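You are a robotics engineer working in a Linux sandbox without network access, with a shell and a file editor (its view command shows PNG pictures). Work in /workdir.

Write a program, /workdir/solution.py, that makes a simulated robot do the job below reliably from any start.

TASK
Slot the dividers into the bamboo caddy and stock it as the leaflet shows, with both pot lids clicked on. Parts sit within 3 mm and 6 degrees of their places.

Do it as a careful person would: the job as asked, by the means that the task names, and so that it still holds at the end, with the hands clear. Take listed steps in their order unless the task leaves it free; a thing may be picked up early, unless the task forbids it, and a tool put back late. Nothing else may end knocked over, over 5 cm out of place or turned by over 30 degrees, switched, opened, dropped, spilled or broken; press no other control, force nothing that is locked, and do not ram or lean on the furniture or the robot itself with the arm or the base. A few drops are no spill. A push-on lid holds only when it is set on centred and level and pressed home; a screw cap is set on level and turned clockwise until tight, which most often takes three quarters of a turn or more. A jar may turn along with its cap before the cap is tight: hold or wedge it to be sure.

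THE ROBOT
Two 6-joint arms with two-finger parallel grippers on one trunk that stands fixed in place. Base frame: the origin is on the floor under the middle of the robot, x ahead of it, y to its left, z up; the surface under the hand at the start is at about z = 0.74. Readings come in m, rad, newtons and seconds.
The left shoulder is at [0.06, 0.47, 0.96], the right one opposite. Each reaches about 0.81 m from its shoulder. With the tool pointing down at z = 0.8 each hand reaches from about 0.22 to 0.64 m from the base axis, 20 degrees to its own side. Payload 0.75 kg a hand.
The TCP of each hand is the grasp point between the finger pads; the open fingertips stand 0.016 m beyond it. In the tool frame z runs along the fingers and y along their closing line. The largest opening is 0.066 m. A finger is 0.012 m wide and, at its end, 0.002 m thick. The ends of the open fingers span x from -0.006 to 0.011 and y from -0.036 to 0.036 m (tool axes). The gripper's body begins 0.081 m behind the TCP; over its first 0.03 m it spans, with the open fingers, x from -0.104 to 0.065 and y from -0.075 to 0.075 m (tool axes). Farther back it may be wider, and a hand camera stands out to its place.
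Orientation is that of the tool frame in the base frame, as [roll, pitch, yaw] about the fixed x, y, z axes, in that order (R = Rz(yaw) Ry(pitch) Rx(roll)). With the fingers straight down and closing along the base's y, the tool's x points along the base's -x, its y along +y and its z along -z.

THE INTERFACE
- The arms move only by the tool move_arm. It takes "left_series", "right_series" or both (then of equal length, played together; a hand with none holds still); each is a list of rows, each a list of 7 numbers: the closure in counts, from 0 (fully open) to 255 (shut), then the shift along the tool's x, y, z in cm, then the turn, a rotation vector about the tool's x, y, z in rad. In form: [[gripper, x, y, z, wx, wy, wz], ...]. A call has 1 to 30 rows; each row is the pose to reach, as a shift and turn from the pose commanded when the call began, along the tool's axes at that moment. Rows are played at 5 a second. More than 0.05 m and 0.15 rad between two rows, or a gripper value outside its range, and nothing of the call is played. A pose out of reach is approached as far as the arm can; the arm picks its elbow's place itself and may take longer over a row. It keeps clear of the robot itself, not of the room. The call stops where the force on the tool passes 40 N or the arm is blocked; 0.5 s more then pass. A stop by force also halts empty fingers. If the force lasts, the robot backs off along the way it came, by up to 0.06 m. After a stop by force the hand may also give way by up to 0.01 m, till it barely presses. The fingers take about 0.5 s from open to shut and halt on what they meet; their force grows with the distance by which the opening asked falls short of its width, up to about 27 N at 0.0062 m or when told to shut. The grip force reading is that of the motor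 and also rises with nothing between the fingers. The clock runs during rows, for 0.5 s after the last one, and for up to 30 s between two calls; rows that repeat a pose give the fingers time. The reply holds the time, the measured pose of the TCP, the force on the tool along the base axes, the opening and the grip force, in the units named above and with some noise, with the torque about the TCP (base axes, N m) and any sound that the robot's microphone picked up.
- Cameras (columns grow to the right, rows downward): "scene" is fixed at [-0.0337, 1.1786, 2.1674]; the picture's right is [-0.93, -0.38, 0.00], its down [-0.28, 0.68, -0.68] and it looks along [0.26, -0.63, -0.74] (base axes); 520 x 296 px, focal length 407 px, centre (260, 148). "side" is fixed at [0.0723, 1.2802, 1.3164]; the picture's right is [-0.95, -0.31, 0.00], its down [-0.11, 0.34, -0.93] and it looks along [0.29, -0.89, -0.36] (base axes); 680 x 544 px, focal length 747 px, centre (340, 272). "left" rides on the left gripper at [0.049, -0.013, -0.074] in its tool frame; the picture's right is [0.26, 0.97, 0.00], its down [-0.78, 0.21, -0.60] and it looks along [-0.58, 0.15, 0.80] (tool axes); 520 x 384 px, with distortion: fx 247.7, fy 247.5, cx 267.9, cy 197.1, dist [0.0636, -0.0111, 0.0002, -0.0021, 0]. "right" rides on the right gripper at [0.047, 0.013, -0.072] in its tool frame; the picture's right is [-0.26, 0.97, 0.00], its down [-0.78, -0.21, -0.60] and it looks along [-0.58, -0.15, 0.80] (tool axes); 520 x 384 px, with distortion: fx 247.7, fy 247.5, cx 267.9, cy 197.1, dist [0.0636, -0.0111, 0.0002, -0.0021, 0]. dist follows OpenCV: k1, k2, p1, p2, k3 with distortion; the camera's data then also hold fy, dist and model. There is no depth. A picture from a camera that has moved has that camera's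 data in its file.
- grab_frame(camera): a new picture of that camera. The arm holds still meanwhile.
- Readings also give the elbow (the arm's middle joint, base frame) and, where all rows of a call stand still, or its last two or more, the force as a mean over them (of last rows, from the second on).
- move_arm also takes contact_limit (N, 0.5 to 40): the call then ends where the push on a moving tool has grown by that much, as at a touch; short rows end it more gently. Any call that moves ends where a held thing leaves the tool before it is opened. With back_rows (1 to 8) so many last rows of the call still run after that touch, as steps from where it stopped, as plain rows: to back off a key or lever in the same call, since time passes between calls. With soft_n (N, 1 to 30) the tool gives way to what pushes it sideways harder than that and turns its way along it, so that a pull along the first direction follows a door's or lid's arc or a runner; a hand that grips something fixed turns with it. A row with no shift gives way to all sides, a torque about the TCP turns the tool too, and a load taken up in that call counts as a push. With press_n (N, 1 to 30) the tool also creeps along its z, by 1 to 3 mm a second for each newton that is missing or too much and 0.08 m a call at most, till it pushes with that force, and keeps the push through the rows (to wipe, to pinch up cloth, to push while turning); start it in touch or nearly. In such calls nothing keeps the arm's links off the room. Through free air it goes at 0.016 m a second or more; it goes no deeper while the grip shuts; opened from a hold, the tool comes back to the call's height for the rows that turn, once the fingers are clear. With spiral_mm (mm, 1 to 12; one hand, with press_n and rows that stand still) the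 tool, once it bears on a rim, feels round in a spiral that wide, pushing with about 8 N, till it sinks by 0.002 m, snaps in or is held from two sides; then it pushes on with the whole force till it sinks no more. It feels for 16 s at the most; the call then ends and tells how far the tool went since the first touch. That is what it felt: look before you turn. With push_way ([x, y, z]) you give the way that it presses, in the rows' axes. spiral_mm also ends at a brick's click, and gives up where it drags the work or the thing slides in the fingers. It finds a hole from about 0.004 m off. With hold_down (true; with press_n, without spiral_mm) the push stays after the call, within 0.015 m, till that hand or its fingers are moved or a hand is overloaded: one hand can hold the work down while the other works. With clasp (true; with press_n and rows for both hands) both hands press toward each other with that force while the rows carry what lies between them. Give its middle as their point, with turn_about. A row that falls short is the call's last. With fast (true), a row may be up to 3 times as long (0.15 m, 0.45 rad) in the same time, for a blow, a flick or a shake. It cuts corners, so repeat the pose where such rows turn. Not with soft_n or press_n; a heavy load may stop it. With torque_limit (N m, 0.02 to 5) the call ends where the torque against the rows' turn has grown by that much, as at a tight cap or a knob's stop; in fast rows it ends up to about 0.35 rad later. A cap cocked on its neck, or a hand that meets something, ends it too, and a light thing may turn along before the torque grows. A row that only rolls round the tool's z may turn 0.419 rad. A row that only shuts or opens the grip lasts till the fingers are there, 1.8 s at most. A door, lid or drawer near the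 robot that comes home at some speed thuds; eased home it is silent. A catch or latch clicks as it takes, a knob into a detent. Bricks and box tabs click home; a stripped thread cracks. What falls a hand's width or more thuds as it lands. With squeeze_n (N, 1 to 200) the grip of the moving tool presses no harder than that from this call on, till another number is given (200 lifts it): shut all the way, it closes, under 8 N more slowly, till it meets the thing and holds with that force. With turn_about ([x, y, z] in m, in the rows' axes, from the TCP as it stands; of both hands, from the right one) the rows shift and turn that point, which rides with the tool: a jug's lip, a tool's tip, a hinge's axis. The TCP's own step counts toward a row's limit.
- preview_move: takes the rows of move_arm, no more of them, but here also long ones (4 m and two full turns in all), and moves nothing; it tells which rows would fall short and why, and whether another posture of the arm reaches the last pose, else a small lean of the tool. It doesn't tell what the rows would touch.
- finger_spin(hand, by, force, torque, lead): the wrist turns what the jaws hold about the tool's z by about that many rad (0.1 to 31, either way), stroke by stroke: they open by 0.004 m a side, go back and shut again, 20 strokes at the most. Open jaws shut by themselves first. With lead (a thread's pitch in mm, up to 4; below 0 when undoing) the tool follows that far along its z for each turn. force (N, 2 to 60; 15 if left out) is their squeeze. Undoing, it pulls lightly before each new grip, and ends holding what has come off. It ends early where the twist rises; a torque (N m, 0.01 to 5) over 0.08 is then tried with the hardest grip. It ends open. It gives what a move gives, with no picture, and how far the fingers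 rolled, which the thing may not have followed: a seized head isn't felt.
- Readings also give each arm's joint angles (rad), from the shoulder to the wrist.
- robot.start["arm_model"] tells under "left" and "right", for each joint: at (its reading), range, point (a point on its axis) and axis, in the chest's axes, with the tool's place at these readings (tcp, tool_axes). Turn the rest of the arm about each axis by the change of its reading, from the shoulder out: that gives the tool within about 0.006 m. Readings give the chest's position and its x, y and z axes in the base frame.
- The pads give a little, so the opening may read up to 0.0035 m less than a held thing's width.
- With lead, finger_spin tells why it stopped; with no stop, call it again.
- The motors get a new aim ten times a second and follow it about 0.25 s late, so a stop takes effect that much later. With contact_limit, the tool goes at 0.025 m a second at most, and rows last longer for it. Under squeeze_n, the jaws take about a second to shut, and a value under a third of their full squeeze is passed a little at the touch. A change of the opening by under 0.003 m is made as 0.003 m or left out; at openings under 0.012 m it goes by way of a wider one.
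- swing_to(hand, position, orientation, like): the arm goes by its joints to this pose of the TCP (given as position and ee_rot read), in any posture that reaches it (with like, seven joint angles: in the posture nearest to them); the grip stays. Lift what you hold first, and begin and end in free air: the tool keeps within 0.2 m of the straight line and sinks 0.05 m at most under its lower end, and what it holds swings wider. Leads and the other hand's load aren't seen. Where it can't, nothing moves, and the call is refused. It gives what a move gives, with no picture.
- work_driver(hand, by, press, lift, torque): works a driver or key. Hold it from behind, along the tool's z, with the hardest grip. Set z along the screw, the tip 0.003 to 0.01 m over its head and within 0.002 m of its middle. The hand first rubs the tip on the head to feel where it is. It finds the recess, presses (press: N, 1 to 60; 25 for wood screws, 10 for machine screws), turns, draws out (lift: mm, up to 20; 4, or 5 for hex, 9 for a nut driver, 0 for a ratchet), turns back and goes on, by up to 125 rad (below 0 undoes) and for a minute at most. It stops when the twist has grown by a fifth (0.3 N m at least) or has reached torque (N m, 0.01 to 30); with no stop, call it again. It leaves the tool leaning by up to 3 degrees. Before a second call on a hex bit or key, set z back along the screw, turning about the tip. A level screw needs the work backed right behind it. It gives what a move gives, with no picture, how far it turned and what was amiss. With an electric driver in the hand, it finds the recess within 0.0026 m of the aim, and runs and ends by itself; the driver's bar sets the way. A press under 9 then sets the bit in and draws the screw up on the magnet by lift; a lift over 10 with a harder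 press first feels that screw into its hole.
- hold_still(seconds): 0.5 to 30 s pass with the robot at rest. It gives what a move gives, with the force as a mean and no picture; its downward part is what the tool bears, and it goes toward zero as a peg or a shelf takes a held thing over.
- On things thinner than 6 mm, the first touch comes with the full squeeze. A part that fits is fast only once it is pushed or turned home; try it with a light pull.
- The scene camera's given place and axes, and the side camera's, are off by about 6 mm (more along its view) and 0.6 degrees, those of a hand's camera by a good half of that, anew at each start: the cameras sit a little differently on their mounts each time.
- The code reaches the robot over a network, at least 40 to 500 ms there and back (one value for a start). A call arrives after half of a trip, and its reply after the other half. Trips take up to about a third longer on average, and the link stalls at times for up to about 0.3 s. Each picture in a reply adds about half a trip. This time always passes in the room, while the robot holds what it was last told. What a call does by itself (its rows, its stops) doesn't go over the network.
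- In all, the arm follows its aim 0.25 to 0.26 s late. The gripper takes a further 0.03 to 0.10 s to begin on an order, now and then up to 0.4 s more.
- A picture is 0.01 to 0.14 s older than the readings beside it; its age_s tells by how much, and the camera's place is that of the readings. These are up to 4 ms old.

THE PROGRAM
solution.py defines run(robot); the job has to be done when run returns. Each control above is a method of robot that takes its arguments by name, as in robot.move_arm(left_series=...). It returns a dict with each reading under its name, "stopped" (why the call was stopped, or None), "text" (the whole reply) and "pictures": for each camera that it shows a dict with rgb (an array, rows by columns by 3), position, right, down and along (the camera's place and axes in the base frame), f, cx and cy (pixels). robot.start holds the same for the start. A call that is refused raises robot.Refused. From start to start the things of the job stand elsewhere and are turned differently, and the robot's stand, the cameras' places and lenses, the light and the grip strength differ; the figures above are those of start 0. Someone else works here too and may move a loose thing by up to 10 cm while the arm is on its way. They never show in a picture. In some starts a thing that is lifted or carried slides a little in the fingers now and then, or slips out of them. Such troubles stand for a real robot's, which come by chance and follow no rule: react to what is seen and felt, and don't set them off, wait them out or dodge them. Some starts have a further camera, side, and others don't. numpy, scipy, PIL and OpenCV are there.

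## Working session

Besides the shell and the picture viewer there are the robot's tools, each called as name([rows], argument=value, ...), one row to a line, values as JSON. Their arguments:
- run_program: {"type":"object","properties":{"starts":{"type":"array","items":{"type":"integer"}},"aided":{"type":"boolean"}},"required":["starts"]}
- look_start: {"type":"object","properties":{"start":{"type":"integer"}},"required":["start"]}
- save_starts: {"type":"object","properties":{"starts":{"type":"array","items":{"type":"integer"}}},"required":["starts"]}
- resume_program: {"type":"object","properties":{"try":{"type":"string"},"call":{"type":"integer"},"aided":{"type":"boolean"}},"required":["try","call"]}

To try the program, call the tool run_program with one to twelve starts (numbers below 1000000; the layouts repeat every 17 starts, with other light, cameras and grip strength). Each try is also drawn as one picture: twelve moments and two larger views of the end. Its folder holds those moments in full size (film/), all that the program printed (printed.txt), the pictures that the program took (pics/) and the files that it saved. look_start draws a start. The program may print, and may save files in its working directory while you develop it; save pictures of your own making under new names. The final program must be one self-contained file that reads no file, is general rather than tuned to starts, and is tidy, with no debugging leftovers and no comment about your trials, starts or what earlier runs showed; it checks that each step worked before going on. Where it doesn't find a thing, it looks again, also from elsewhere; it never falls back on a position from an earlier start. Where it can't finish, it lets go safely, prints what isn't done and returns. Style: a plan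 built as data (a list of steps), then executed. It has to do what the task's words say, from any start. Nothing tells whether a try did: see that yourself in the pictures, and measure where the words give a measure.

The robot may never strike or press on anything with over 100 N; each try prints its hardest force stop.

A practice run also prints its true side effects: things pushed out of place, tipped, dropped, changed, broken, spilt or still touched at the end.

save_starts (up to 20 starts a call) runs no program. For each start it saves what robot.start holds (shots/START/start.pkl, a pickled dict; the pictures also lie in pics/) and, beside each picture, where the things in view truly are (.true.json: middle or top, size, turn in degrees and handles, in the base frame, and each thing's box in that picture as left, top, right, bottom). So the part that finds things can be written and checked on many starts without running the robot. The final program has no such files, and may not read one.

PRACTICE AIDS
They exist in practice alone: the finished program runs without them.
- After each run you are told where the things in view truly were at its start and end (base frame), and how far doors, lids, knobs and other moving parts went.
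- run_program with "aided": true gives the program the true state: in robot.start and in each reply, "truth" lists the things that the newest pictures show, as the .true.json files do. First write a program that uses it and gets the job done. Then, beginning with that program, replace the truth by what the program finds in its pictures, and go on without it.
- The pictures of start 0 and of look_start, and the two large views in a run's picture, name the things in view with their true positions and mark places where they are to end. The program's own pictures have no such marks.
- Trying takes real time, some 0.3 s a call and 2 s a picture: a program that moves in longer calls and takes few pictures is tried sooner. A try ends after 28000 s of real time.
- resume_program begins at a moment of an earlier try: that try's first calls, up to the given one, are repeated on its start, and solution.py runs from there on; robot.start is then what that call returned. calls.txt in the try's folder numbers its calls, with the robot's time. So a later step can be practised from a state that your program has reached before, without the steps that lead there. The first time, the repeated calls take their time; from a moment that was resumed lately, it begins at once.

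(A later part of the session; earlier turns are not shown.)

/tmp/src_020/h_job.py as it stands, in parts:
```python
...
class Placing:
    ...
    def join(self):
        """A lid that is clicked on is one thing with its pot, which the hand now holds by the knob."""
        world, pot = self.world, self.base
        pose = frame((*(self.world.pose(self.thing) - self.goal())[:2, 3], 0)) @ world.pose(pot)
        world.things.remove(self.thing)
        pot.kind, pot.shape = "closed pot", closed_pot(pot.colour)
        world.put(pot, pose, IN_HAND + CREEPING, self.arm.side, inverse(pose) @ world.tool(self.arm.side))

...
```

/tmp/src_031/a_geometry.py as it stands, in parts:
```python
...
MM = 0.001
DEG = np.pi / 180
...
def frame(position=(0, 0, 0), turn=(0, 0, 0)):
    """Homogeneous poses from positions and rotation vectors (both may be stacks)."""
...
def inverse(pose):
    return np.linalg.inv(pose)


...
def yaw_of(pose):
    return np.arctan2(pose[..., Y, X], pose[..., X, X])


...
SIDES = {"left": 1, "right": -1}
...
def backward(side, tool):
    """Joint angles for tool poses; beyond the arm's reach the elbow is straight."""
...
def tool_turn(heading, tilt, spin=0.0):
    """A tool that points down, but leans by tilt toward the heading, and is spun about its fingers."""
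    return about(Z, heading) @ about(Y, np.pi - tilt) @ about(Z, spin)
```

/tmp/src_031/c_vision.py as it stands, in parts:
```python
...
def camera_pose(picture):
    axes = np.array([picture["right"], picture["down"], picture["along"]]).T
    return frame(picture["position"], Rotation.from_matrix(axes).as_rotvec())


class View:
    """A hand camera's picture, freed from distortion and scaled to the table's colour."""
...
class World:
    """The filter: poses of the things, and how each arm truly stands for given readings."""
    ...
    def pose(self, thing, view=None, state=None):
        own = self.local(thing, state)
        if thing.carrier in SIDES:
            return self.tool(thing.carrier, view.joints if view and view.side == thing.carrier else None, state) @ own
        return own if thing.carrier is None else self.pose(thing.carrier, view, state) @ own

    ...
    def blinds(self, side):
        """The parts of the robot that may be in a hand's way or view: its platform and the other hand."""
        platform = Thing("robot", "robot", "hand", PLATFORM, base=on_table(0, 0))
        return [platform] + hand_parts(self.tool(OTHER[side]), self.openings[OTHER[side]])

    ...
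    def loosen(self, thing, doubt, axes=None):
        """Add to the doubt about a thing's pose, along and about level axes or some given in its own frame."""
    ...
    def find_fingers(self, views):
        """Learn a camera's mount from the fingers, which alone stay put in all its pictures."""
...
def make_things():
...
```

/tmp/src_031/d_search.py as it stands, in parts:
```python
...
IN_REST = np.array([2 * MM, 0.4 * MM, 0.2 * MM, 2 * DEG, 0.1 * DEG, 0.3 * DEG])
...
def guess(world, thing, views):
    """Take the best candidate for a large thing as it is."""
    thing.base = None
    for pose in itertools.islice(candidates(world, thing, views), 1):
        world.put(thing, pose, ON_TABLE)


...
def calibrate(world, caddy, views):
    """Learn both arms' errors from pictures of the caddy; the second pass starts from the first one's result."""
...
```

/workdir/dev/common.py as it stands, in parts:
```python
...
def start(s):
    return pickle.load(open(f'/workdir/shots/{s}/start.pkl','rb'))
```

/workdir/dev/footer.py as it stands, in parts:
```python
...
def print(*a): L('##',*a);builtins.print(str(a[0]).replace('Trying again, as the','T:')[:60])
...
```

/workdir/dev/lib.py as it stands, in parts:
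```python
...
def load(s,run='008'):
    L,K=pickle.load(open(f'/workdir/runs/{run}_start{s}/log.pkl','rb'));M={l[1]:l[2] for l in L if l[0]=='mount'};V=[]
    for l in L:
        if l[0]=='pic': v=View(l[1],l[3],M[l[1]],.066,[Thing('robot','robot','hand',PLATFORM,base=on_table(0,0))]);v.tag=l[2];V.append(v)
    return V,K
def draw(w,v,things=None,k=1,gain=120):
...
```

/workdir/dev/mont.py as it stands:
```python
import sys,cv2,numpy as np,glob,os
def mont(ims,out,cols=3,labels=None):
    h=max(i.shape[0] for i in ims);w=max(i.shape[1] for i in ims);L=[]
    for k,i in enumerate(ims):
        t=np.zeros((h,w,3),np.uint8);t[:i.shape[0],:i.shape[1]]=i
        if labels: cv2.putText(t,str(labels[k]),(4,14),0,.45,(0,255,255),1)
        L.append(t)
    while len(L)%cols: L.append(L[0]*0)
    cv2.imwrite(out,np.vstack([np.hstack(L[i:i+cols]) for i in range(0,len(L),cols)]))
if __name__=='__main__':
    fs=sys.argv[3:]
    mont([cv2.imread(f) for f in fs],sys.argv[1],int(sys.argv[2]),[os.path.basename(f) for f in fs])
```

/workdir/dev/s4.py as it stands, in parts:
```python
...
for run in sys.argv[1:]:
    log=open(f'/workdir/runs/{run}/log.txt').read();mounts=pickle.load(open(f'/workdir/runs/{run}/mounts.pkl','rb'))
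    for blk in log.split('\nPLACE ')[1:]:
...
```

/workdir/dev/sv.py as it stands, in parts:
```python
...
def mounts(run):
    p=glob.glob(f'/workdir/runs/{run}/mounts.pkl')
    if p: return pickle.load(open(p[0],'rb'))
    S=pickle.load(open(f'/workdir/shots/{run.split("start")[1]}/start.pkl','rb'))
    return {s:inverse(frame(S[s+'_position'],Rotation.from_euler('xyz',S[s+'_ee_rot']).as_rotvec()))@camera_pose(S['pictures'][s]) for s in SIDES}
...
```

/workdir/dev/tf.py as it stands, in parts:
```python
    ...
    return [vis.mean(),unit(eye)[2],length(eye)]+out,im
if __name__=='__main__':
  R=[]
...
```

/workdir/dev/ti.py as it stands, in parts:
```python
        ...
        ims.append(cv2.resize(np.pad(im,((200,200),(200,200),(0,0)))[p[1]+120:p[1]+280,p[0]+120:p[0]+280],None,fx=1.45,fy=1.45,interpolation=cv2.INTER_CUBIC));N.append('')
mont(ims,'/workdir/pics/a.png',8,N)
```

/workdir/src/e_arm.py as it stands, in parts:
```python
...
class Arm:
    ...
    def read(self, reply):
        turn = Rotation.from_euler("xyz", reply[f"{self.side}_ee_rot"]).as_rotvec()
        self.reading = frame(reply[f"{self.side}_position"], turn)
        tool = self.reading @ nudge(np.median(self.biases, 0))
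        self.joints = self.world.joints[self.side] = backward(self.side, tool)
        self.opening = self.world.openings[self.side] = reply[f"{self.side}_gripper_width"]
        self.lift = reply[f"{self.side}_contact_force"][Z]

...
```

run_program(starts=[102,105,108,116], aided=true)

```text
start 102: the program ran to its end; ended at 1411 s after 741 calls; force stops 0; side effects: none; picture: runs/036_start102/film.png
truly, at the start (base frame, m): bamboo caddy middle [0.489, 0.038, 0.762], turned 99.0 degrees; long divider middle [0.291, 0.063, 0.764], turned -89.0 degrees; short divider middle [0.28, 0.272, 0.764], turned -121.0 degrees; short divider middle [0.314, 0.251, 0.764], turned -121.0 degrees; short divider middle [0.349, 0.231, 0.764], turned -121.0 degrees; mini shampoo middle [0.395, -0.171, 0.785], turned 46.0 degrees; mini conditioner middle [0.519, -0.362, 0.785], turned 123.0 degrees; mini shower gel middle [0.42, -0.313, 0.785], turned -63.0 degrees; mini lotion middle [0.492, -0.219, 0.785], turned 17.0 degrees; swab pot middle [0.308, 0.453, 0.769], turned 145.0 degrees; cotton pad pot middle [0.542, 0.272, 0.769], turned -177.0 degrees; shower cap box middle [0.357, -0.003, 0.77], turned -101.0 degrees; bath cube box middle [0.337, -0.358, 0.77], turned 175.0 degrees; pot lid middle [0.485, 0.474, 0.754], turned -179.0 degrees; pot lid middle [0.369, 0.365, 0.754], turned 98.0 degrees; slotted rest middle [0.314, 0.251, 0.748], turned -121.0 degrees
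truly, at the end (base frame, m): bamboo caddy middle [0.491, 0.04, 0.762], turned 100.0 degrees; long divider middle [0.491, 0.04, 0.766], turned -80.0 degrees; short divider middle [0.483, 0.09, 0.766], turned -170.0 degrees; short divider middle [0.491, 0.039, 0.766], turned 10.0 degrees; short divider middle [0.499, -0.01, 0.766], turned 10.0 degrees; mini shampoo middle [0.395, -0.171, 0.785], turned 46.0 degrees; mini conditioner middle [0.519, -0.362, 0.785], turned 123.0 degrees; mini shower gel middle [0.42, -0.313, 0.785], turned -63.0 degrees; mini lotion middle [0.492, -0.219, 0.785], turned 17.0 degrees; swab pot middle [0.308, 0.453, 0.769], turned 145.0 degrees; cotton pad pot middle [0.542, 0.272, 0.769], turned -177.0 degrees; shower cap box middle [0.357, -0.003, 0.77], turned -101.0 degrees; bath cube box middle [0.337, -0.358, 0.77], turned 175.0 degrees; pot lid middle [0.485, 0.474, 0.754], turned -179.0 degrees; pot lid middle [0.369, 0.365, 0.754], turned 98.0 degrees; slotted rest middle [0.31, 0.254, 0.748], turned -121.0 degrees
laid long divider 86
laid short divider 1 178
T: short divider 1 doesn't go in.
laid short divider 2 415
T: short divider 2 doesn't go in.
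laid short divider 3 591
The caddy is stocked and both lids are clicked on.
gap 13 elbow 40 calls 741 clock 1410.9 cpu 110 wall 1003

start 105: the program ran to its end; ended at 3783 s after 1661 calls; force stops 6, the hardest at 47 N; side effects: none; picture: runs/036_start105/film.png
truly, at the start (base frame, m): bamboo caddy middle [0.528, -0.021, 0.762], turned 81.0 degrees; long divider middle [0.314, 0.016, 0.764], turned -84.0 degrees; short divider middle [0.311, 0.238, 0.764], turned -83.0 degrees; short divider middle [0.35, 0.243, 0.764], turned -83.0 degrees; short divider middle [0.39, 0.248, 0.764], turned -83.0 degrees; mini shampoo middle [0.389, -0.202, 0.785], turned -69.0 degrees; mini conditioner middle [0.326, -0.346, 0.785], turned 145.0 degrees; mini shower gel middle [0.569, -0.222, 0.785], turned 31.0 degrees; mini lotion middle [0.451, -0.294, 0.785], turned 92.0 degrees; swab pot middle [0.487, 0.37, 0.769], turned 171.0 degrees; cotton pad pot middle [0.556, 0.192, 0.769], turned 146.0 degrees; shower cap box middle [0.369, -0.101, 0.77], turned -147.0 degrees; bath cube box middle [0.478, -0.208, 0.77], turned -46.0 degrees; pot lid middle [0.395, 0.043, 0.754], turned 18.0 degrees; pot lid middle [0.636, 0.292, 0.754], turned 52.0 degrees; slotted rest middle [0.314, 0.016, 0.748], turned -84.0 degrees
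truly, at the end (base frame, m): bamboo caddy middle [0.669, 0.109, 0.762], turned 79.0 degrees; long divider middle [0.368, 0.023, 0.742], turned -82.0 degrees; short divider middle [0.501, -0.006, 0.742], turned -74.0 degrees; short divider middle [0.667, 0.109, 0.766], turned 169.0 degrees; short divider middle [0.358, -0.014, 0.753], turned 98.0 degrees; mini shampoo middle [0.389, -0.202, 0.785], turned -69.0 degrees; mini conditioner middle [0.326, -0.346, 0.785], turned 145.0 degrees; mini shower gel middle [0.569, -0.222, 0.785], turned 31.0 degrees; mini lotion middle [0.451, -0.294, 0.785], turned 92.0 degrees; swab pot middle [0.487, 0.37, 0.769], turned 171.0 degrees; cotton pad pot middle [0.556, 0.192, 0.769], turned 146.0 degrees; shower cap box middle [0.393, -0.102, 0.77], turned -154.0 degrees; bath cube box middle [0.471, -0.202, 0.77], turned -41.0 degrees; pot lid middle [0.4, 0.043, 0.754], turned 17.0 degrees; pot lid middle [0.636, 0.292, 0.754], turned 52.0 degrees; slotted rest middle [0.348, 0.244, 0.748], turned -83.0 degrees
topple the long divider isn't where it was
T: long divider isn't where it was.
T: long divider doesn't go in.
T: long divider isn't where it was.
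the long divider could not be put in its place
laid short divider 3 521
T: short divider 3 doesn't go in.
T: short divider 3 doesn't go in.
T: short divider 3 isn't where it was.
T: long rest isn't found.
T: long rest isn't found.
T: long rest isn't found.
T: long rest isn't found.
T: long rest isn't found.
the short divider could not be put in its place
laid short divider 2 1093
T: short divider 2 has slid too far in the fingers.
T: short divider 2 has slid too far in the fingers.
T: short divider 2 sticks on its way down.
T: short divider 2 has slid too far in the fingers.
T: other hand was in the way of the short divider 2.
laid short divider 1 1536
T: right arm was stopped: stopped in row 10 (right hand): th
T: right arm was stopped: stopped in row 3 (right hand): the
T: right arm was stopped: stopped in row 3 (right hand): the
T: right arm was stopped: stopped in row 3 (right hand): the
T: right arm was stopped: stopped in row 4 (right hand): the
T: short divider 1 isn't where it was.
Trying again, as no hand can bring the short divider 1 to it
T: right arm was stopped: stopped in row 6 (right hand): the
the short divider could not be put in its place
Not done: long divider on the caddy, short divider on the ca
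gap 4 elbow 33 calls 1661 clock 3782.6 cpu 512 wall 2600

start 108: the program ran to its end; ended at 1140 s after 560 calls; force stops 1, the hardest at 47 N; side effects: none; picture: runs/036_start108/film.png
truly, at the start (base frame, m): bamboo caddy middle [0.384, -0.047, 0.762], turned -78.0 degrees; long divider middle [0.228, 0.042, 0.764], turned -102.0 degrees; short divider middle [0.273, 0.249, 0.764], turned -86.0 degrees; short divider middle [0.313, 0.252, 0.764], turned -86.0 degrees; short divider middle [0.353, 0.254, 0.764], turned -86.0 degrees; mini shampoo middle [0.585, -0.212, 0.785], turned 41.0 degrees; mini conditioner middle [0.519, -0.111, 0.785], turned 36.0 degrees; mini shower gel middle [0.442, -0.434, 0.785], turned -176.0 degrees; mini lotion middle [0.571, -0.028, 0.785], turned 147.0 degrees; swab pot middle [0.36, 0.117, 0.769], turned 4.0 degrees; cotton pad pot middle [0.523, 0.044, 0.769], turned 121.0 degrees; shower cap box middle [0.399, -0.248, 0.77], turned 123.0 degrees; bath cube box middle [0.302, -0.291, 0.77], turned -161.0 degrees; pot lid middle [0.364, 0.364, 0.754], turned -104.0 degrees; pot lid middle [0.482, 0.255, 0.754], turned -145.0 degrees; slotted rest middle [0.228, 0.042, 0.748], turned -102.0 degrees
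truly, at the end (base frame, m): bamboo caddy middle [0.382, -0.047, 0.762], turned -78.0 degrees; long divider middle [0.383, -0.046, 0.766], turned -78.0 degrees; short divider middle [0.394, -0.096, 0.766], turned -168.0 degrees; short divider middle [0.383, -0.047, 0.766], turned 12.0 degrees; short divider middle [0.371, 0.004, 0.766], turned -168.0 degrees; mini shampoo middle [0.585, -0.212, 0.785], turned 41.0 degrees; mini conditioner middle [0.519, -0.111, 0.785], turned 36.0 degrees; mini shower gel middle [0.442, -0.434, 0.785], turned -176.0 degrees; mini lotion middle [0.571, -0.028, 0.785], turned 147.0 degrees; swab pot middle [0.36, 0.117, 0.769], turned 4.0 degrees; cotton pad pot middle [0.523, 0.044, 0.769], turned 121.0 degrees; shower cap box middle [0.399, -0.248, 0.77], turned 123.0 degrees; bath cube box middle [0.302, -0.291, 0.77], turned -161.0 degrees; pot lid middle [0.364, 0.364, 0.754], turned -104.0 degrees; pot lid middle [0.482, 0.255, 0.754], turned -145.0 degrees; slotted rest middle [0.309, 0.25, 0.748], turned -87.0 degrees
laid long divider 78
T: right arm was stopped: stopped in row 1 (right hand): the
laid short divider 3 193
laid short divider 2 289
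laid short divider 1 393
The caddy is stocked and both lids are clicked on.
gap 14 elbow 35 calls 560 clock 1139.6 cpu 96 wall 801

start 116: the program ran to its end; ended at 1051 s after 532 calls; force stops 0; side effects: none; picture: runs/036_start116/film.png
truly, at the start (base frame, m): bamboo caddy middle [0.403, 0.032, 0.762], turned 103.0 degrees; long divider middle [0.266, 0.134, 0.764], turned -100.0 degrees; short divider middle [0.213, 0.337, 0.764], turned -82.0 degrees; short divider middle [0.252, 0.342, 0.764], turned -82.0 degrees; short divider middle [0.292, 0.348, 0.764], turned -82.0 degrees; mini shampoo middle [0.427, -0.185, 0.785], turned 48.0 degrees; mini conditioner middle [0.486, -0.274, 0.785], turned -46.0 degrees; mini shower gel middle [0.53, -0.139, 0.785], turned -22.0 degrees; mini lotion middle [0.577, -0.036, 0.785], turned 16.0 degrees; swab pot middle [0.43, 0.283, 0.769], turned 146.0 degrees; cotton pad pot middle [0.48, 0.206, 0.769], turned -30.0 degrees; shower cap box middle [0.539, 0.124, 0.77], turned 66.0 degrees; bath cube box middle [0.257, -0.161, 0.77], turned 136.0 degrees; pot lid middle [0.559, 0.288, 0.754], turned 138.0 degrees; pot lid middle [0.383, 0.472, 0.754], turned -133.0 degrees; slotted rest middle [0.252, 0.342, 0.748], turned -82.0 degrees
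truly, at the end (base frame, m): bamboo caddy middle [0.403, 0.035, 0.762], turned 103.0 degrees; long divider middle [0.403, 0.034, 0.766], turned -77.0 degrees; short divider middle [0.391, 0.084, 0.766], turned 13.0 degrees; short divider middle [0.403, 0.035, 0.766], turned 13.0 degrees; short divider middle [0.414, -0.015, 0.766], turned 13.0 degrees; mini shampoo middle [0.427, -0.185, 0.785], turned 48.0 degrees; mini conditioner middle [0.486, -0.274, 0.785], turned -46.0 degrees; mini shower gel middle [0.53, -0.139, 0.785], turned -22.0 degrees; mini lotion middle [0.577, -0.036, 0.785], turned 16.0 degrees; swab pot middle [0.43, 0.283, 0.769], turned 146.0 degrees; cotton pad pot middle [0.48, 0.206, 0.769], turned -30.0 degrees; shower cap box middle [0.539, 0.124, 0.77], turned 66.0 degrees; bath cube box middle [0.257, -0.161, 0.77], turned 136.0 degrees; pot lid middle [0.559, 0.288, 0.754], turned 138.0 degrees; pot lid middle [0.383, 0.472, 0.754], turned -133.0 degrees; slotted rest middle [0.25, 0.342, 0.748], turned -82.0 degrees
laid long divider 76
laid short divider 3 172
laid short divider 2 261
T: short divider 2 doesn't go in.
laid short divider 1 452
The caddy is stocked and both lids are clicked on.
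gap 10 elbow 41 calls 532 clock 1051.2 cpu 94 wall 770
```

```bash
cd /workdir && grep -v "^    reach\|^    trim" runs/036_start105/log.txt | cut -c1-190 | sed -n 1,95p; echo; grep -n -B14 -A3 "text:.*stopped" runs/036_start108/log.txt | cut -c1-190 | head -40
```

```text
    guess shampoo T 64 lean 0 [382.5 -193.2 784.9]
    guess shampoo T 72 lean 0 [377.9 -209.5 785.1]
    guess conditioner T 89 lean 0 [322.2 -332.5 785.1]
    guess showergel T 61 lean 0 [569.3 -211.8 785.1]
    guess showergel T 60 lean 0 [577.2 -227.1 785.1]
    guess lotion T 61 lean 0 [443.9 -283.3 785.1]
    guess showercapbox T 31 lean 0 [352.0 -100.0 770.0]
    guess showercapbox T 34 lean 0 [340.7 -90.5 770.0]
    guess bathcubebox T 66 lean 0 [471.7 -205.5 770.2]
    guess bathcubebox T 38 lean 0 [469.7 -215.5 770.0]
    guess swabpot T 98 lean 0 [479.2 374.1 769.0]
    guess padpot T 75 lean 0 [550.9 196.3 769.0]
    guess longrest T 55 lean 0 [296.1 27.2 748.1]
    guess longrest T 50 lean 0 [306.2 57.2 748.0]
    guess longrest T 38 lean 0 [298.6 -0.5 748.2]
    guess longrest T 45 lean 0 [381.4 267.3 748.0]
    guess shortrest T 90 lean 0 [343.7 244.2 748.0]
    guess lid1 T 97 lean 0 [629.5 298.7 754.0]
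    guess lid2 T 87 lean 0 [391.7 44.9 753.9]
SURVEY missing ['shower cap box'] call 166
PICK long divider left tilt 44 ^ [-34.3 0.0 41.7] call 166 t 349.6
    refit longrest 6->98 [11.9 12.9 0.0 0.0 0.0 -1.0]
  look 1 l longd=27 | err [-3.5 1.6 0.1] tilt 0 z [6.0 42.0]
## Trying again, as the long divider isn't where it was.
SEARCH long rest call 170
    guess longrest T 94 lean 0 [310.2 17.5 748.0]
  found [310.2 17.5 740.0] call 181
PICK long divider right tilt 37 v [32.8 -0.0 41.2] call 181 t 415.5
  look 2 r caddy=29 longrest=20 longd=73 shortrest=33 shortd2=30 lid2=0 | err [-5.7 1.1 0.2] tilt 0 z [6.0 42.0]
    refit longrest 27->55 [-0.2 4.8 0.0 0.0 -0.0 -0.5]
  look 3 r caddy=34 longd=47 shortrest=27 lid2=3 | err [-0.4 1.3 0.2] tilt 0 z [6.0 42.0]
    fingers -> 4.3 30.1
PLACE long divider caddy [0.0 0.0 8.0] call 195
  look 4 r shortrest=19 lid2=4 | rel [3.6 -1.1 52.0 -0.4 -0.7 -0.1] hand [-0.0 0.0 0.0 0.0] | err [-11.5 0.0 3.8] tilt 2 z [55.0 93.0]
    refit caddy 22->94 [-21.3 2.3 0.0 -0.0 0.0 0.2]
    refit longd 61->74 [-4.3 0.2 -0.7 0.2 -0.3 -0.2]
  look 5 l longd=74 bathcubebox=24 | rel [-22.9 2.8 51.9 0.2 -0.6 -1.0] hand [-5.4 0.8 -0.0 0.1] | err [-8.8 4.6 3.7] tilt 2 z [55.0 93.0]
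  look 6 l longd=77 bathcubebox=26 | rel [-2.7 1.0 40.7 -0.2 -0.1 -0.1] hand [-5.9 0.8 0.8 0.1] | err [-7.2 5.4 4.4] tilt 3 z [44.0 81.0]
    dip 8.8 went 6.7 [-2 -2  5]
  look 7 l longd=85 bathcubebox=9 | rel [-7.3 0.1 32.1 0.5 5.2 0.2] hand [-10.2 0.7 4.0 5.1] | err [-6.7 8.4 4.8] tilt 5 z [26.0 81.0]
  look 8 r lid2=9 | rel [0.4 -1.5 49.4 -0.0 0.1 0.5] hand [-10.8 0.8 4.0 5.2] | err [-7.7 6.9 5.1] tilt 2 z [52.0 89.0]
  look 9 l longd=61 bathcubebox=23 | rel [-1.9 -1.0 50.3 0.1 0.3 0.3] hand [-12.8 1.2 4.9 5.4] | err [-7.3 8.4 6.0] tilt 2 z [52.0 89.0]
  look 10 l longd=67 bathcubebox=23 | rel [-2.0 1.6 41.9 0.3 0.1 0.1] hand [-13.0 1.1 4.6 5.2] | err [-6.9 9.2 5.7] tilt 2 z [44.0 80.0]
    dip 10.1 went 0.5 [-2 -2 10]
  look 11 l longd=68 bathcubebox=21 | rel [-2.0 2.3 41.6 0.6 -0.0 0.3] hand [-12.7 1.0 4.9 4.6] | err [-6.2 9.3 5.3] tilt 2 z [44.0 80.0]
  look 12 r lid2=12 | rel [2.3 -2.1 44.6 0.7 -0.5 0.4] hand [-12.7 1.0 5.0 4.6] | err [-7.4 9.1 5.3] tilt 2 z [46.0 84.0]
  look 13 l longd=73 bathcubebox=26 | rel [2.1 -1.7 45.1 0.7 -0.5 0.3] hand [-12.7 1.3 5.6 4.5] | err [-7.4 9.0 5.8] tilt 2 z [46.0 84.0]
  look 14 l longd=78 bathcubebox=28 | rel [2.7 2.1 39.4 0.1 -1.8 -0.2] hand [-9.9 1.5 4.6 2.2] | err [-7.8 7.5 6.1] tilt 3 z [37.0 80.0]
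  look 15 l longd=81 bathcubebox=23 | rel [3.1 2.4 37.8 0.3 -2.9 -0.3] hand [-8.6 1.5 3.2 -1.2] | err [-6.5 7.5 5.4] tilt 3 z [35.0 80.0]
  look 16 l longd=83 bathcubebox=22 | rel [3.2 2.2 35.9 0.4 -3.9 0.1] hand [-6.2 1.4 0.9 -5.0] | err [-6.5 7.7 5.5] tilt 4 z [32.0 80.0]
    dip 10.7 went 0.6 [-11 -11  16]
  look 17 l longd=82 bathcubebox=12 | rel [3.3 2.5 33.8 -0.2 -4.8 -0.1] hand [-3.0 1.3 -1.2 -10.7] | err [-5.7 8.1 4.4] tilt 5 z [30.0 81.0]
  look 18 r caddy=13 shortrest=18 shortd1=9 shortd2=14 shortd3=18 lid2=14 | rel [-0.6 0.4 47.1 0.2 -0.1 -0.2] hand [-3.0 1.3 -1.2 -10.7] | err [-6.6 8.8 5.8] tilt 3 z [46.0 88.0]
  look 19 l longd=71 bathcubebox=14 | rel [-0.9 -0.6 47.3 0.1 -1.4 0.2] hand [-2.8 1.1 -1.2 -12.0] | err [-7.6 9.6 6.0] tilt 3 z [46.0 88.0]
  look 20 l longd=81 bathcubebox=9 | rel [-0.2 -2.5 35.9 -0.4 -4.0 0.2] hand [-1.5 1.0 -3.3 -16.0] | err [-6.8 9.7 5.5] tilt 5 z [31.0 81.0]
  look 21 l longd=80 | rel [0.3 -0.4 35.6 0.2 -4.6 0.2] hand [-0.7 0.9 -6.4 -20.5] | err [-6.7 10.5 5.2] tilt 5 z [30.0 82.0]
  look 22 l longd=86 | rel [2.7 -0.0 39.0 -0.1 -1.7 0.0] hand [2.4 0.9 -7.5 -22.7] | err [-6.6 9.1 4.6] tilt 3 z [39.0 80.0]
    dip 9.9 went 9.1 [-5 -3  8]
  look 23 l longd=85 | rel [6.5 1.6 23.1 0.6 -10.8 -0.0] hand [4.5 0.8 -15.5 -33.3] | err [-6.3 8.3 4.5] tilt 11 z [7.0 81.0]
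  look 24 r caddy=6 shortrest=17 shortd1=11 shortd2=21 shortd3=24 | rel [1.9 -0.2 42.6 -0.5 -0.7 -0.1] hand [4.5 0.8 -15.5 -33.3] | err [-5.6 9.8 3.3] tilt 3 z [46.0 85.0]
  look 25 l longd=70 | rel [2.7 -0.4 43.7 -0.7 -0.5 -0.0] hand [5.3 0.7 -14.5 -33.2] | err [-5.9 9.0 4.4] tilt 3 z [46.0 85.0]
  look 26 l longd=81 | rel [-1.2 -1.2 40.2 0.2 0.2 0.2] hand [4.1 0.7 -14.1 -33.0] | err [-6.5 10.7 4.8] tilt 2 z [42.0 80.0]
  look 27 l longd=85 | rel [2.5 -0.5 39.1 -0.0 -0.6 -0.1] hand [5.9 0.7 -14.6 -33.5] | err [-6.2 8.8 3.7] tilt 2 z [41.0 80.0]
  look 28 l longd=80 | rel [2.2 0.4 40.2 0.1 -0.1 -0.2] hand [6.8 0.8 -15.1 -34.0] | err [-5.3 7.7 3.8] tilt 2 z [44.0 80.0]
    dip 8.3 went 6.2 [-4 -2  8]
  look 29 l longd=84 | rel [3.2 1.3 28.0 -0.0 -7.5 0.3] hand [5.3 0.6 -20.6 -41.5] | err [-5.3 8.9 3.5] tilt 7 z [20.0 81.0]
  look 30 r caddy=0 padpot=0 | rel [0.4 0.5 45.2 -0.2 -0.4 -0.2] hand [5.3 0.6 -20.6 -41.5] | err [-5.0 10.6 2.9] tilt 2 z [50.0 86.0]
  look 31 l longd=72 | rel [2.8 0.6 46.1 -0.3 -0.1 -0.1] hand [7.5 0.5 -19.6 -41.2] | err [-5.3 8.3 3.8] tilt 2 z [50.0 86.0]
   text: the right wrist leant on something, up to 7 N
   text: the right wrist leant on something, up to 8 N
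   text: the right wrist leant on something, up to 12 N
   text: the right wrist leant on something, up to 14 N
   text: the right wrist leant on something, up to 11 N
   text: the right wrist leant on something, up to 5 N
   text: the right wrist leant on something, up to 4 N
  look 32 l longd=77 | rel [-1.6 2.4 39.1 0.3 0.1 0.1] hand [8.6 0.5 -20.3 -41.4] | err [-5.0 7.3 2.7] tilt 2 z [43.0 81.0]
  look 33 l longd=80 | rel [-1.5 2.5 38.7 0.2 0.1 0.1] hand [8.6 0.5 -20.6 -41.4] | err [-4.8 7.1 2.4] tilt 2 z [43.0 80.0]
   text: the right wrist leant on something, up to 8 N
    dip 6.8 went 0.2 [-4  2 12]
   text: the right wrist leant on something, up to 14 N
  look 34 l longd=78 | rel [-1.6 5.3 38.4 0.5 0.4 -0.4] hand [9.2 0.5 -21.1 -41.7] | err [-5.2 6.4 2.1] tilt 1 z [43.0 81.0]
   text: the right wrist leant on something, up to 12 N
  look 35 r caddy=0 | rel [-0.5 -3.1 41.8 -0.3 -0.5 0.5] hand [9.2 0.5 -21.1 -41.7] | err [-5.4 5.8 2.5] tilt 2 z [46.0 84.0]
  look 36 l longd=82 | rel [-1.2 -2.8 42.1 -0.4 -0.5 0.4] hand [8.4 0.6 -20.8 -41.8] | err [-5.0 6.5 2.7] tilt 2 z [46.0 84.0]
## Trying again, as the long divider doesn't go in.
    fingers -> 4.3 30.2
SEARCH long divider call 316
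    guess longd S 33 lean 0 [314.1 18.5 763.6]
    guess longd S 38 lean 0 [311.0 41.7 763.6]
    guess longd S 30 lean 0 [317.3 -13.3 763.8]
    guess longd T 40 lean 0 [322.2 90.5 758.0]
    guess longd T 52 lean 0 [355.0 35.9 758.0]
    guess longd L 37 lean 1 [356.3 21.9 756.3]
    guess longd L 51 lean 88 [347.7 33.2 743.7]
    guess longd L 52 lean 89 [347.7 26.7 744.0]

28-    reach z=86.7 [2.7 -0.2 2.1 -0.4 0.6 0.4] F [  8  -2 -10]
29-SEARCH long divider call 78
30-    guess longd T 30 lean 0 [311.3 -387.9 758.1]
31-    guess longd L 76 lean 89 [315.5 -390.8 743.5]
32-    guess longd L 95 lean 89 [314.0 -391.5 741.5]
33-  found [304.2 -376.4 741.5] call 89
34-PICK long divider right tilt 90 v [-78.5 12.0 18.0] call 89 t 217.7
35-  look 3 r longd=96 | err [-6.4 -1.4 -0.4] tilt 90 z [0.0 5.0]
36-    reach z=40.1 [-0.8 -0.2 0.1 -0.2 0.0 0.3] F [3 1 9]
37-  look 4 r longd=95 | err [-6.8 -1.2 -0.4] tilt 90 z [0.0 5.0]
38-    reach z=30.0 [-0.9 -0.2 0.0 -0.1 -0.0 0.1] F [4 1 7]
39-    trim 1
40-    reach z=19.0 [-0.2 -0.3 -0.1 -0.1 -0.1 -0.2] F [2 3 7]
41-    reach z=14.0 [-0.4 -0.4 -1.7 -0.1 -0.3 -0.2] F [ 1 -2 27]
42:   text: stopped in row 1 (right hand): the force on the tool passed its limit at 47 N (the readings are from after the stop); the commanded pose is now the measured one
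43-## Trying again, as the right arm was stopped: stopped in row 1 (right hand): the force on the tool passed its limit at 47 N (the readings are from after the stop); the commanded pose is 
44-    reach z=65.9 [-1.5 -2.1 -0.7 -0.1 -0.4 0.4] F [ -2   1 -13]
45-PICK long divider right tilt 90 v [-78.5 12.0 18.0] call 102 t 246.8
```

View /workdir/runs/036_start105/film.png

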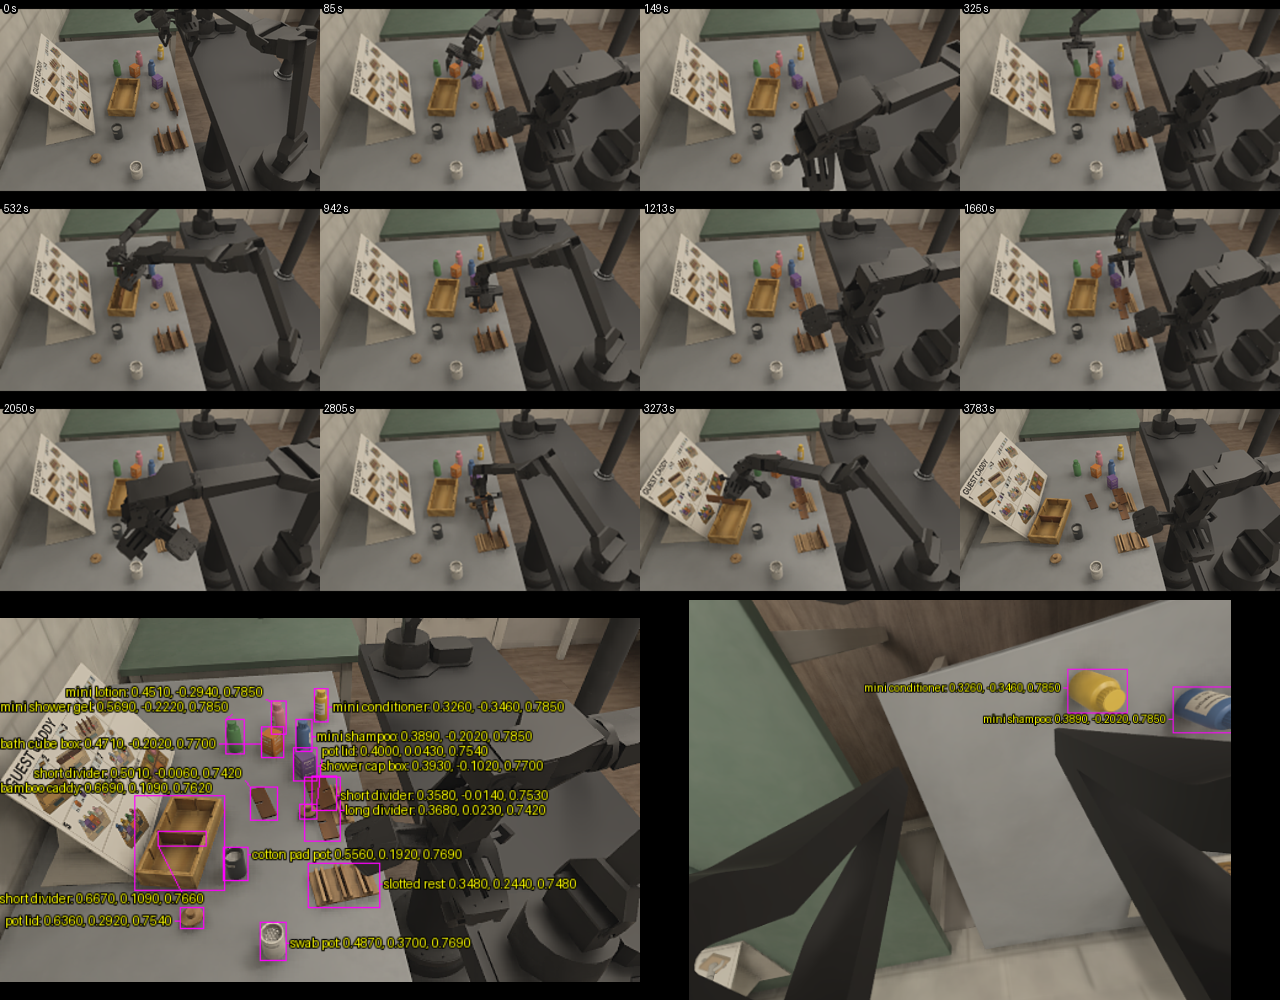

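```bash
cd /workdir && sed -n '/    def measure/,$p' src/c_vision.py; sed -n '/^class View/,/def project/p' src/c_vision.py; sed -n '/^def best_guess/,/^class World/p' src/c_vision.py; grep -n "^JOINT_OFFSET\|^JOINT_SAG\|^JOINT_WOBBLE\|^MOUNT_ERROR\|GLIMPSED.*=" src/c_vision.py; ls runs/036_start105/pics | grep png | head -62 | tr '\n' ' '; cat runs/036_start105/pics/006_left.json | tr -d ' \n'
```

```text
    def measure(self, view, things):
        """Fit things to a picture's edges. Gives the share of edges found, for each thing in view."""
        self.arrive(view)
        support = {}
        while things:
            edges, measurement = self.fit(view, things)
            support.update({thing: found.support for thing, found in edges.items()})
            things = [thing for thing in edges if support[thing] >= SEEN]
            if things and len(things) == len(edges):
                self.update(*measurement)
                break
        return support

    def refit(self, view, thing, support, doubt, swing=0.0):
        """Fit a thing again as if it had jumped, and keep that if it explains the picture clearly better.

        The doubt about a held thing is in the tool's axes, and it may have swung between the pads.
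        """
        before = thing.base, self.state.copy(), self.cov.copy()
        thing.base = about(Y, swing) @ thing.base
        self.loosen(thing, doubt, inverse(self.local(thing)) if thing.carrier in SIDES else None)
        again = self.measure(view, [thing]).get(thing, 0)
        if again > max(support + 0.12, WELL_SEEN if swing else SEEN):
            return again
        thing.base, self.state, self.cov = before
        return support

    def fit(self, view, things):
        """Pull the things' edges onto the picture's, within an ever narrower band."""
        state, edges, measurement = self.state, {}, None
        slopes = dict(zip(things, np.split(self.linearised(view, things), len(things))))
        doubts = {thing: slopes[thing] @ self.cov @ slopes[thing].T for thing in things}
        for narrowings in (np.geomspace(0.4, 0.15, 6), np.geomspace(0.25, 0.04, 10), np.geomspace(0.06, 0.01, 6)):
            poses, up = self.scene(view, state), self.camera(view, state)[Z, :3]
            edges = {thing: Edges(view, thing, poses, up, doubts[thing]) for thing in things}
            edges = {thing: found for thing, found in edges.items() if found.count >= 15}
            if not edges:
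                break
            stacked = np.vstack([slopes[thing] for thing in edges])
            remoteness = [max(1, length(poses[thing][:3, 3]) / NEAR) for thing in edges]
            slack = np.diag(np.outer(remoteness, PICTURE_ERROR).ravel() ** 2)
            prior = stacked @ self.cov @ stacked.T + slack
            shift = start = stacked @ (state - self.state)
            if measurement is None:
                shift = np.concatenate([best_guess([edges[thing]], doubts[thing]) for thing in edges])
            for narrowing in narrowings:
                parts = [found.match(own, narrowing)
                         for found, own in zip(edges.values(), (shift - start).reshape(-1, 6))]
                information = block_diag(*[part[0] for part in parts])
                pull = np.concatenate([part[1] for part in parts]) + information @ start
                push = np.linalg.solve(np.eye(len(prior)) + information @ prior, pull)
                shift = prior @ push
            state = self.state + self.cov @ stacked.T @ push
            measurement = stacked, information, pull, slack
        return edges, measurement


def make_things():
    things = [Thing("caddy", "caddy", "bamboo", CADDY), Thing("leaflet", "leaflet", "print", LEAFLET)]
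    for rest, shape, divider, slots in (("long", LONG_REST, LONG_DIVIDER, {"": 0}),
                                        ("short", SHORT_REST, SHORT_DIVIDER, {" 1": -1, " 2": 0, " 3": 1})):
        holder = Thing(f"{rest} rest", "rest", "walnut", shape)
        things += [holder] + [Thing(f"{rest} divider{number}", "divider", "walnut", divider, carrier=holder,
                                    base=frame((0, slot * REST_PITCH * MM, REST_FLOOR * MM)))
                              for number, slot in slots.items()]
    things += [Thing(name, "bottle", colour, bottle(colour)) for name, colour in
               (("shampoo", "blue"), ("conditioner", "yellow"), ("shower gel", "green"), ("lotion", "pink"))]
    things += [Thing(name, "box", colour, carton(colour)) for name, colour in
               (("shower cap box", "purple"), ("bath cube box", "orange"))]
    things += [Thing(name, "pot", colour, pot(colour)) for name, colour in
               (("swab pot", "white"), ("pad pot", "black"))]
    return things + [Thing(f"lid {i}", "lid", "beech", LID) for i in (1, 2)]
class View:
    """A hand camera's picture, freed from distortion and scaled to the table's colour."""

    def __init__(self, side, picture, mount, opening, blinds):
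        self.side, self.mount, self.blinds = side, mount, blinds
        self.hand = Thing("fingers", "fingers", "hand", fingers(round(opening / MM, 1)), base=np.eye(4), carrier=side)
        camera = camera_pose(picture)
        self.joints = backward(side, camera @ inverse(mount))
        self.lens = np.array([[picture["f"], 0, picture["cx"] - 0.5],
                              [0, picture.get("fy", picture["f"]), picture["cy"] - 0.5], [0, 0, 1]])
        self.size = picture["rgb"].shape[1::-1]
        maps = cv2.initUndistortRectifyMap(self.lens, np.array(picture.get("dist", np.zeros(5)), float), None,
                                           self.lens, self.size, cv2.CV_32FC1)
        self.rgb = cv2.remap(picture["rgb"].astype(np.float32), *maps, cv2.INTER_CUBIC)
        self.framed = cv2.erode(cv2.remap(np.ones(self.size[::-1], np.uint8), *maps, cv2.INTER_NEAREST),
                                np.ones((5, 5)), borderValue=0) > 0
        self.clear = self.framed & ~self.outline(self.hand.shape, inverse(mount), margin=8)
        self.rgb /= self.table_colour(camera)

    def project(self, points):
def best_guess(edges, doubt):
    """The shift, out of many within the doubt, that suits a thing's edges in some pictures best."""
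    shifts = 1.2 * TRIALS @ np.linalg.cholesky(doubt + 1e-12 * np.eye(6)).T
    worth = sum(own.worth(shifts) for own in edges if own.count) / max(1, sum(own.count for own in edges))
    return shifts[(worth - 0.004 * length(TRIALS) ** 2).argmax()]


class World:
102:JOINT_OFFSET = np.array([1, 1, 1, 4, 4, 4]) * DEG
103:JOINT_SAG = np.array([0, 1.5, 1.5, 3, 3, 3]) * DEG
104:JOINT_WOBBLE = np.array([0.06, 0.06, 0.06, 0.12, 0.12, 0.12]) * DEG
105:MOUNT_ERROR = np.array([3 * MM, 3 * MM, 6 * MM, 0.2 * DEG, 0.2 * DEG, 0.35 * DEG])
119:GLIMPSED, SEEN, WELL_SEEN = 0.3, 0.4, 0.62  # shares of a thing's edges that a picture bears out
000_left.png 000_right.png 000_scene.png 000_side.png 006_left.png 009_left.png 011_left.png 014_left.png 018_left.png 021_left.png 023_left.png 026_left.png 030_right.png 032_right.png 035_right.png 037_right.png 041_right.png 044_right.png 046_right.png 049_right.png 052_right.png 054_right.png 057_right.png 059_right.png 066_left.png 068_left.png 071_left.png 073_left.png 076_left.png 078_left.png 081_left.png 083_left.png 085_left.png 088_left.png 090_left.png 093_left.png 099_right.png 1001_right.png 1003_right.png 1008_left.png 1010_left.png 1012_left.png 1014_left.png 1016_left.png 1018_left.png 101_right.png 1021_left.png 1024_left.png 1027_left.png 1029_left.png 1032_left.png 1035_left.png 1037_left.png 1039_left.png 1042_left.png 1045_left.png 1047_left.png 1049_left.png 104_right.png 1051_left.png 1053_left.png 1057_right.png {"position":[0.1959,0.3107,1.1049],"right":[-0.9317,0.2647,-0.2491],"down":[0.0521,0.7756,0.6291],"along":[0.3598,0.5731,-0.7363],"f":247.7,"cx":267.9,"cy":197.1,"fy":247.5,"dist":[0.0636,-0.0111,0.0002,-0.0021,0],"model":"radial","age_s":0.042}
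```

```bash
cd /workdir && ls runs/*/mounts.pkl | cut -d/ -f2 | tr '\n' ' '; ls shots | tr '\n' ' '; ls -d runs/0[123]*/pics | wc -l; cat > dev/cal.py <<'E'
from lib import *
import json
def replay(run,count=24):
    d='/workdir/runs/'+run;s=run.split('start')[1]
    if os.path.exists(d+'/mounts.pkl'): M=pickle.load(open(d+'/mounts.pkl','rb'))
    else:
        S=pickle.load(open(f'/workdir/shots/{s}/start.pkl','rb'));M={k:inverse(frame(S[k+'_position'],Rotation.from_euler('xyz',S[k+'_ee_rot']).as_rotvec()))@camera_pose(S['pictures'][k]) for k in SIDES}
    F=sorted((int(os.path.basename(f).split('_')[0]),f) for f in glob.glob(d+'/pics/*t.png'))
    w=World(make_things());V=[]
    for sd in SIDES: w.joints[sd]=backward(sd,frame((0.27,0.5*SIDES[sd],1.05))@tool_turn(0,0));w.openings[sd]=.066
    for t in w.things:
        if t.kind=='divider': w.loosen(t,IN_REST,np.eye(4))
    for n,f in [x for x in F if x[0]][:count]:
        p=json.load(open(f[:-3]+'json'));p['rgb']=cv2.imread(f)[...,::-1];sd=f[:-4].split('_')[-1];v=View(sd,p,M[sd],.066,w.blinds(sd));v.n=n;V.append(v)
    return w,{t.name:t for t in w.things},V
def prepare(run):
    w,T,V=replay(run)
    for sd in SIDES: w.find_fingers([v for v in V[:16] if v.side==sd])
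    for n in('caddy','leaflet'): guess(w,T[n],V[:16])
    return w,T,V
def arms(w): return ' | '.join('%s off %s sag %s mount %s'%(sd[0],w.state[w.arm_slot[sd][0]]/DEG,w.state[w.arm_slot[sd][1]][1:]/DEG,w.state[w.arm_slot[sd][3]]/np.repeat([MM,DEG],3)) for sd in ('right',))
if __name__=='__main__':
  for run in sys.argv[1:]:
    w,T,V=prepare(run);print(run,w.pose(T['caddy'])[:2,3]/MM,yaw_of(w.pose(T['caddy']))/DEG,arms(w))
    m=w.measure;o=[]
    def mm(v,th): r=m(v,th);o.append('%d%s:%d'%(v.n,v.side[0],100*r.get(th[0],0)));return r
    w.measure=mm;ok=calibrate(w,T['caddy'],V);print(*o,ok);print(w.pose(T['caddy'])[:2,3]/MM,arms(w))
    mont([draw(w,v,[T['caddy']]) for v in V[8:20]],'/workdir/pics/a.png',4,[v.n for v in V[8:20]])
E
cd dev; cp ../runs/036_start105/mounts.pkl ../runs/030_start105/; python cal.py 030_start105 036_start105
```

```text
019_start0 019_start1 019_start10 019_start12 019_start2 019_start3 019_start5 019_start6 019_start7 019_start8 020_start20 020_start21 020_start29 020_start32 021_start11 021_start13 021_start14 021_start16 021_start37 021_start38 022_start2 022_start5 022_start9 023_start2 023_start5 024_start11 024_start14 024_start16 024_start38 024_start40 024_start41 024_start42 024_start43 026_start47 026_start54 027_start44 027_start47 027_start54 027_start55 027_start57 027_start64 027_start66 027_start71 028_start2 028_start3 028_start5 028_start9 029_start47 029_start57 029_start60 029_start71 034_start2047 035_start2047 036_start102 036_start105 036_start108 036_start116 0 1 10 11 12 13 14 15 16 2 3 4 5 6 7 8 9 71
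030_start105 [540. -20.] 80.0 r off [ 0. -0. -0.  0.  0.  0.] sag [0. 0. 0. 0. 0.] mount [-2.85  1.2   2.53 -0.19  0.04 -0.44]
68l:96 73l:97 52r:96 71l:96 57r:98 66l:98 54r:96 59r:96 37r:98 18l:95 44r:91 21l:95 23l:84 30r:85 26l:86 32r:90 41r:97 35r:98 11l:92 14l:97 68l:96 52r:95 73l:97 66l:98 71l:96 57r:98 37r:98 59r:97 54r:96 44r:91 18l:95 21l:95 23l:84 30r:85 26l:86 32r:90 35r:98 41r:97 11l:92 14l:97 True
[521.23 -18.32] r off [-0.35 -0.48  0.15  1.71  1.04 -1.03] sag [ 0.59  0.34 -0.56  0.12 -1.01] mount [-2.88  1.22  2.39 -0.3   0.02 -0.46]
036_start105 [540. -20.] 80.0 r off [-0. -0.  0. -0.  0. -0.] sag [-0. -0. -0. -0. -0.] mount [-2.86  1.2   2.53 -0.19  0.04 -0.44]
73l:63 68l:74 52r:78 71l:74 57r:28 66l:49 54r:61 59r:25 37r:16 18l:36 44r:35 21l:44 23l:32 30r:13 26l:28 32r:23 11l:93 41r:7 35r:43 14l:94 68l:95 52r:73 73l:97 71l:97 66l:98 59r:62 57r:69 54r:67 37r:53 44r:44 18l:95 21l:97 30r:74 23l:87 41r:56 26l:86 32r:82 11l:93 14l:98 35r:37 True
[532.56  -9.8 ] r off [ 0.44 -0.56 -0.31  1.56 -0.19 -2.23] sag [-2.16  0.26  6.25  3.96 -1.63] mount [-2.19  1.98  2.14  0.22 -0.45 -0.77]
```

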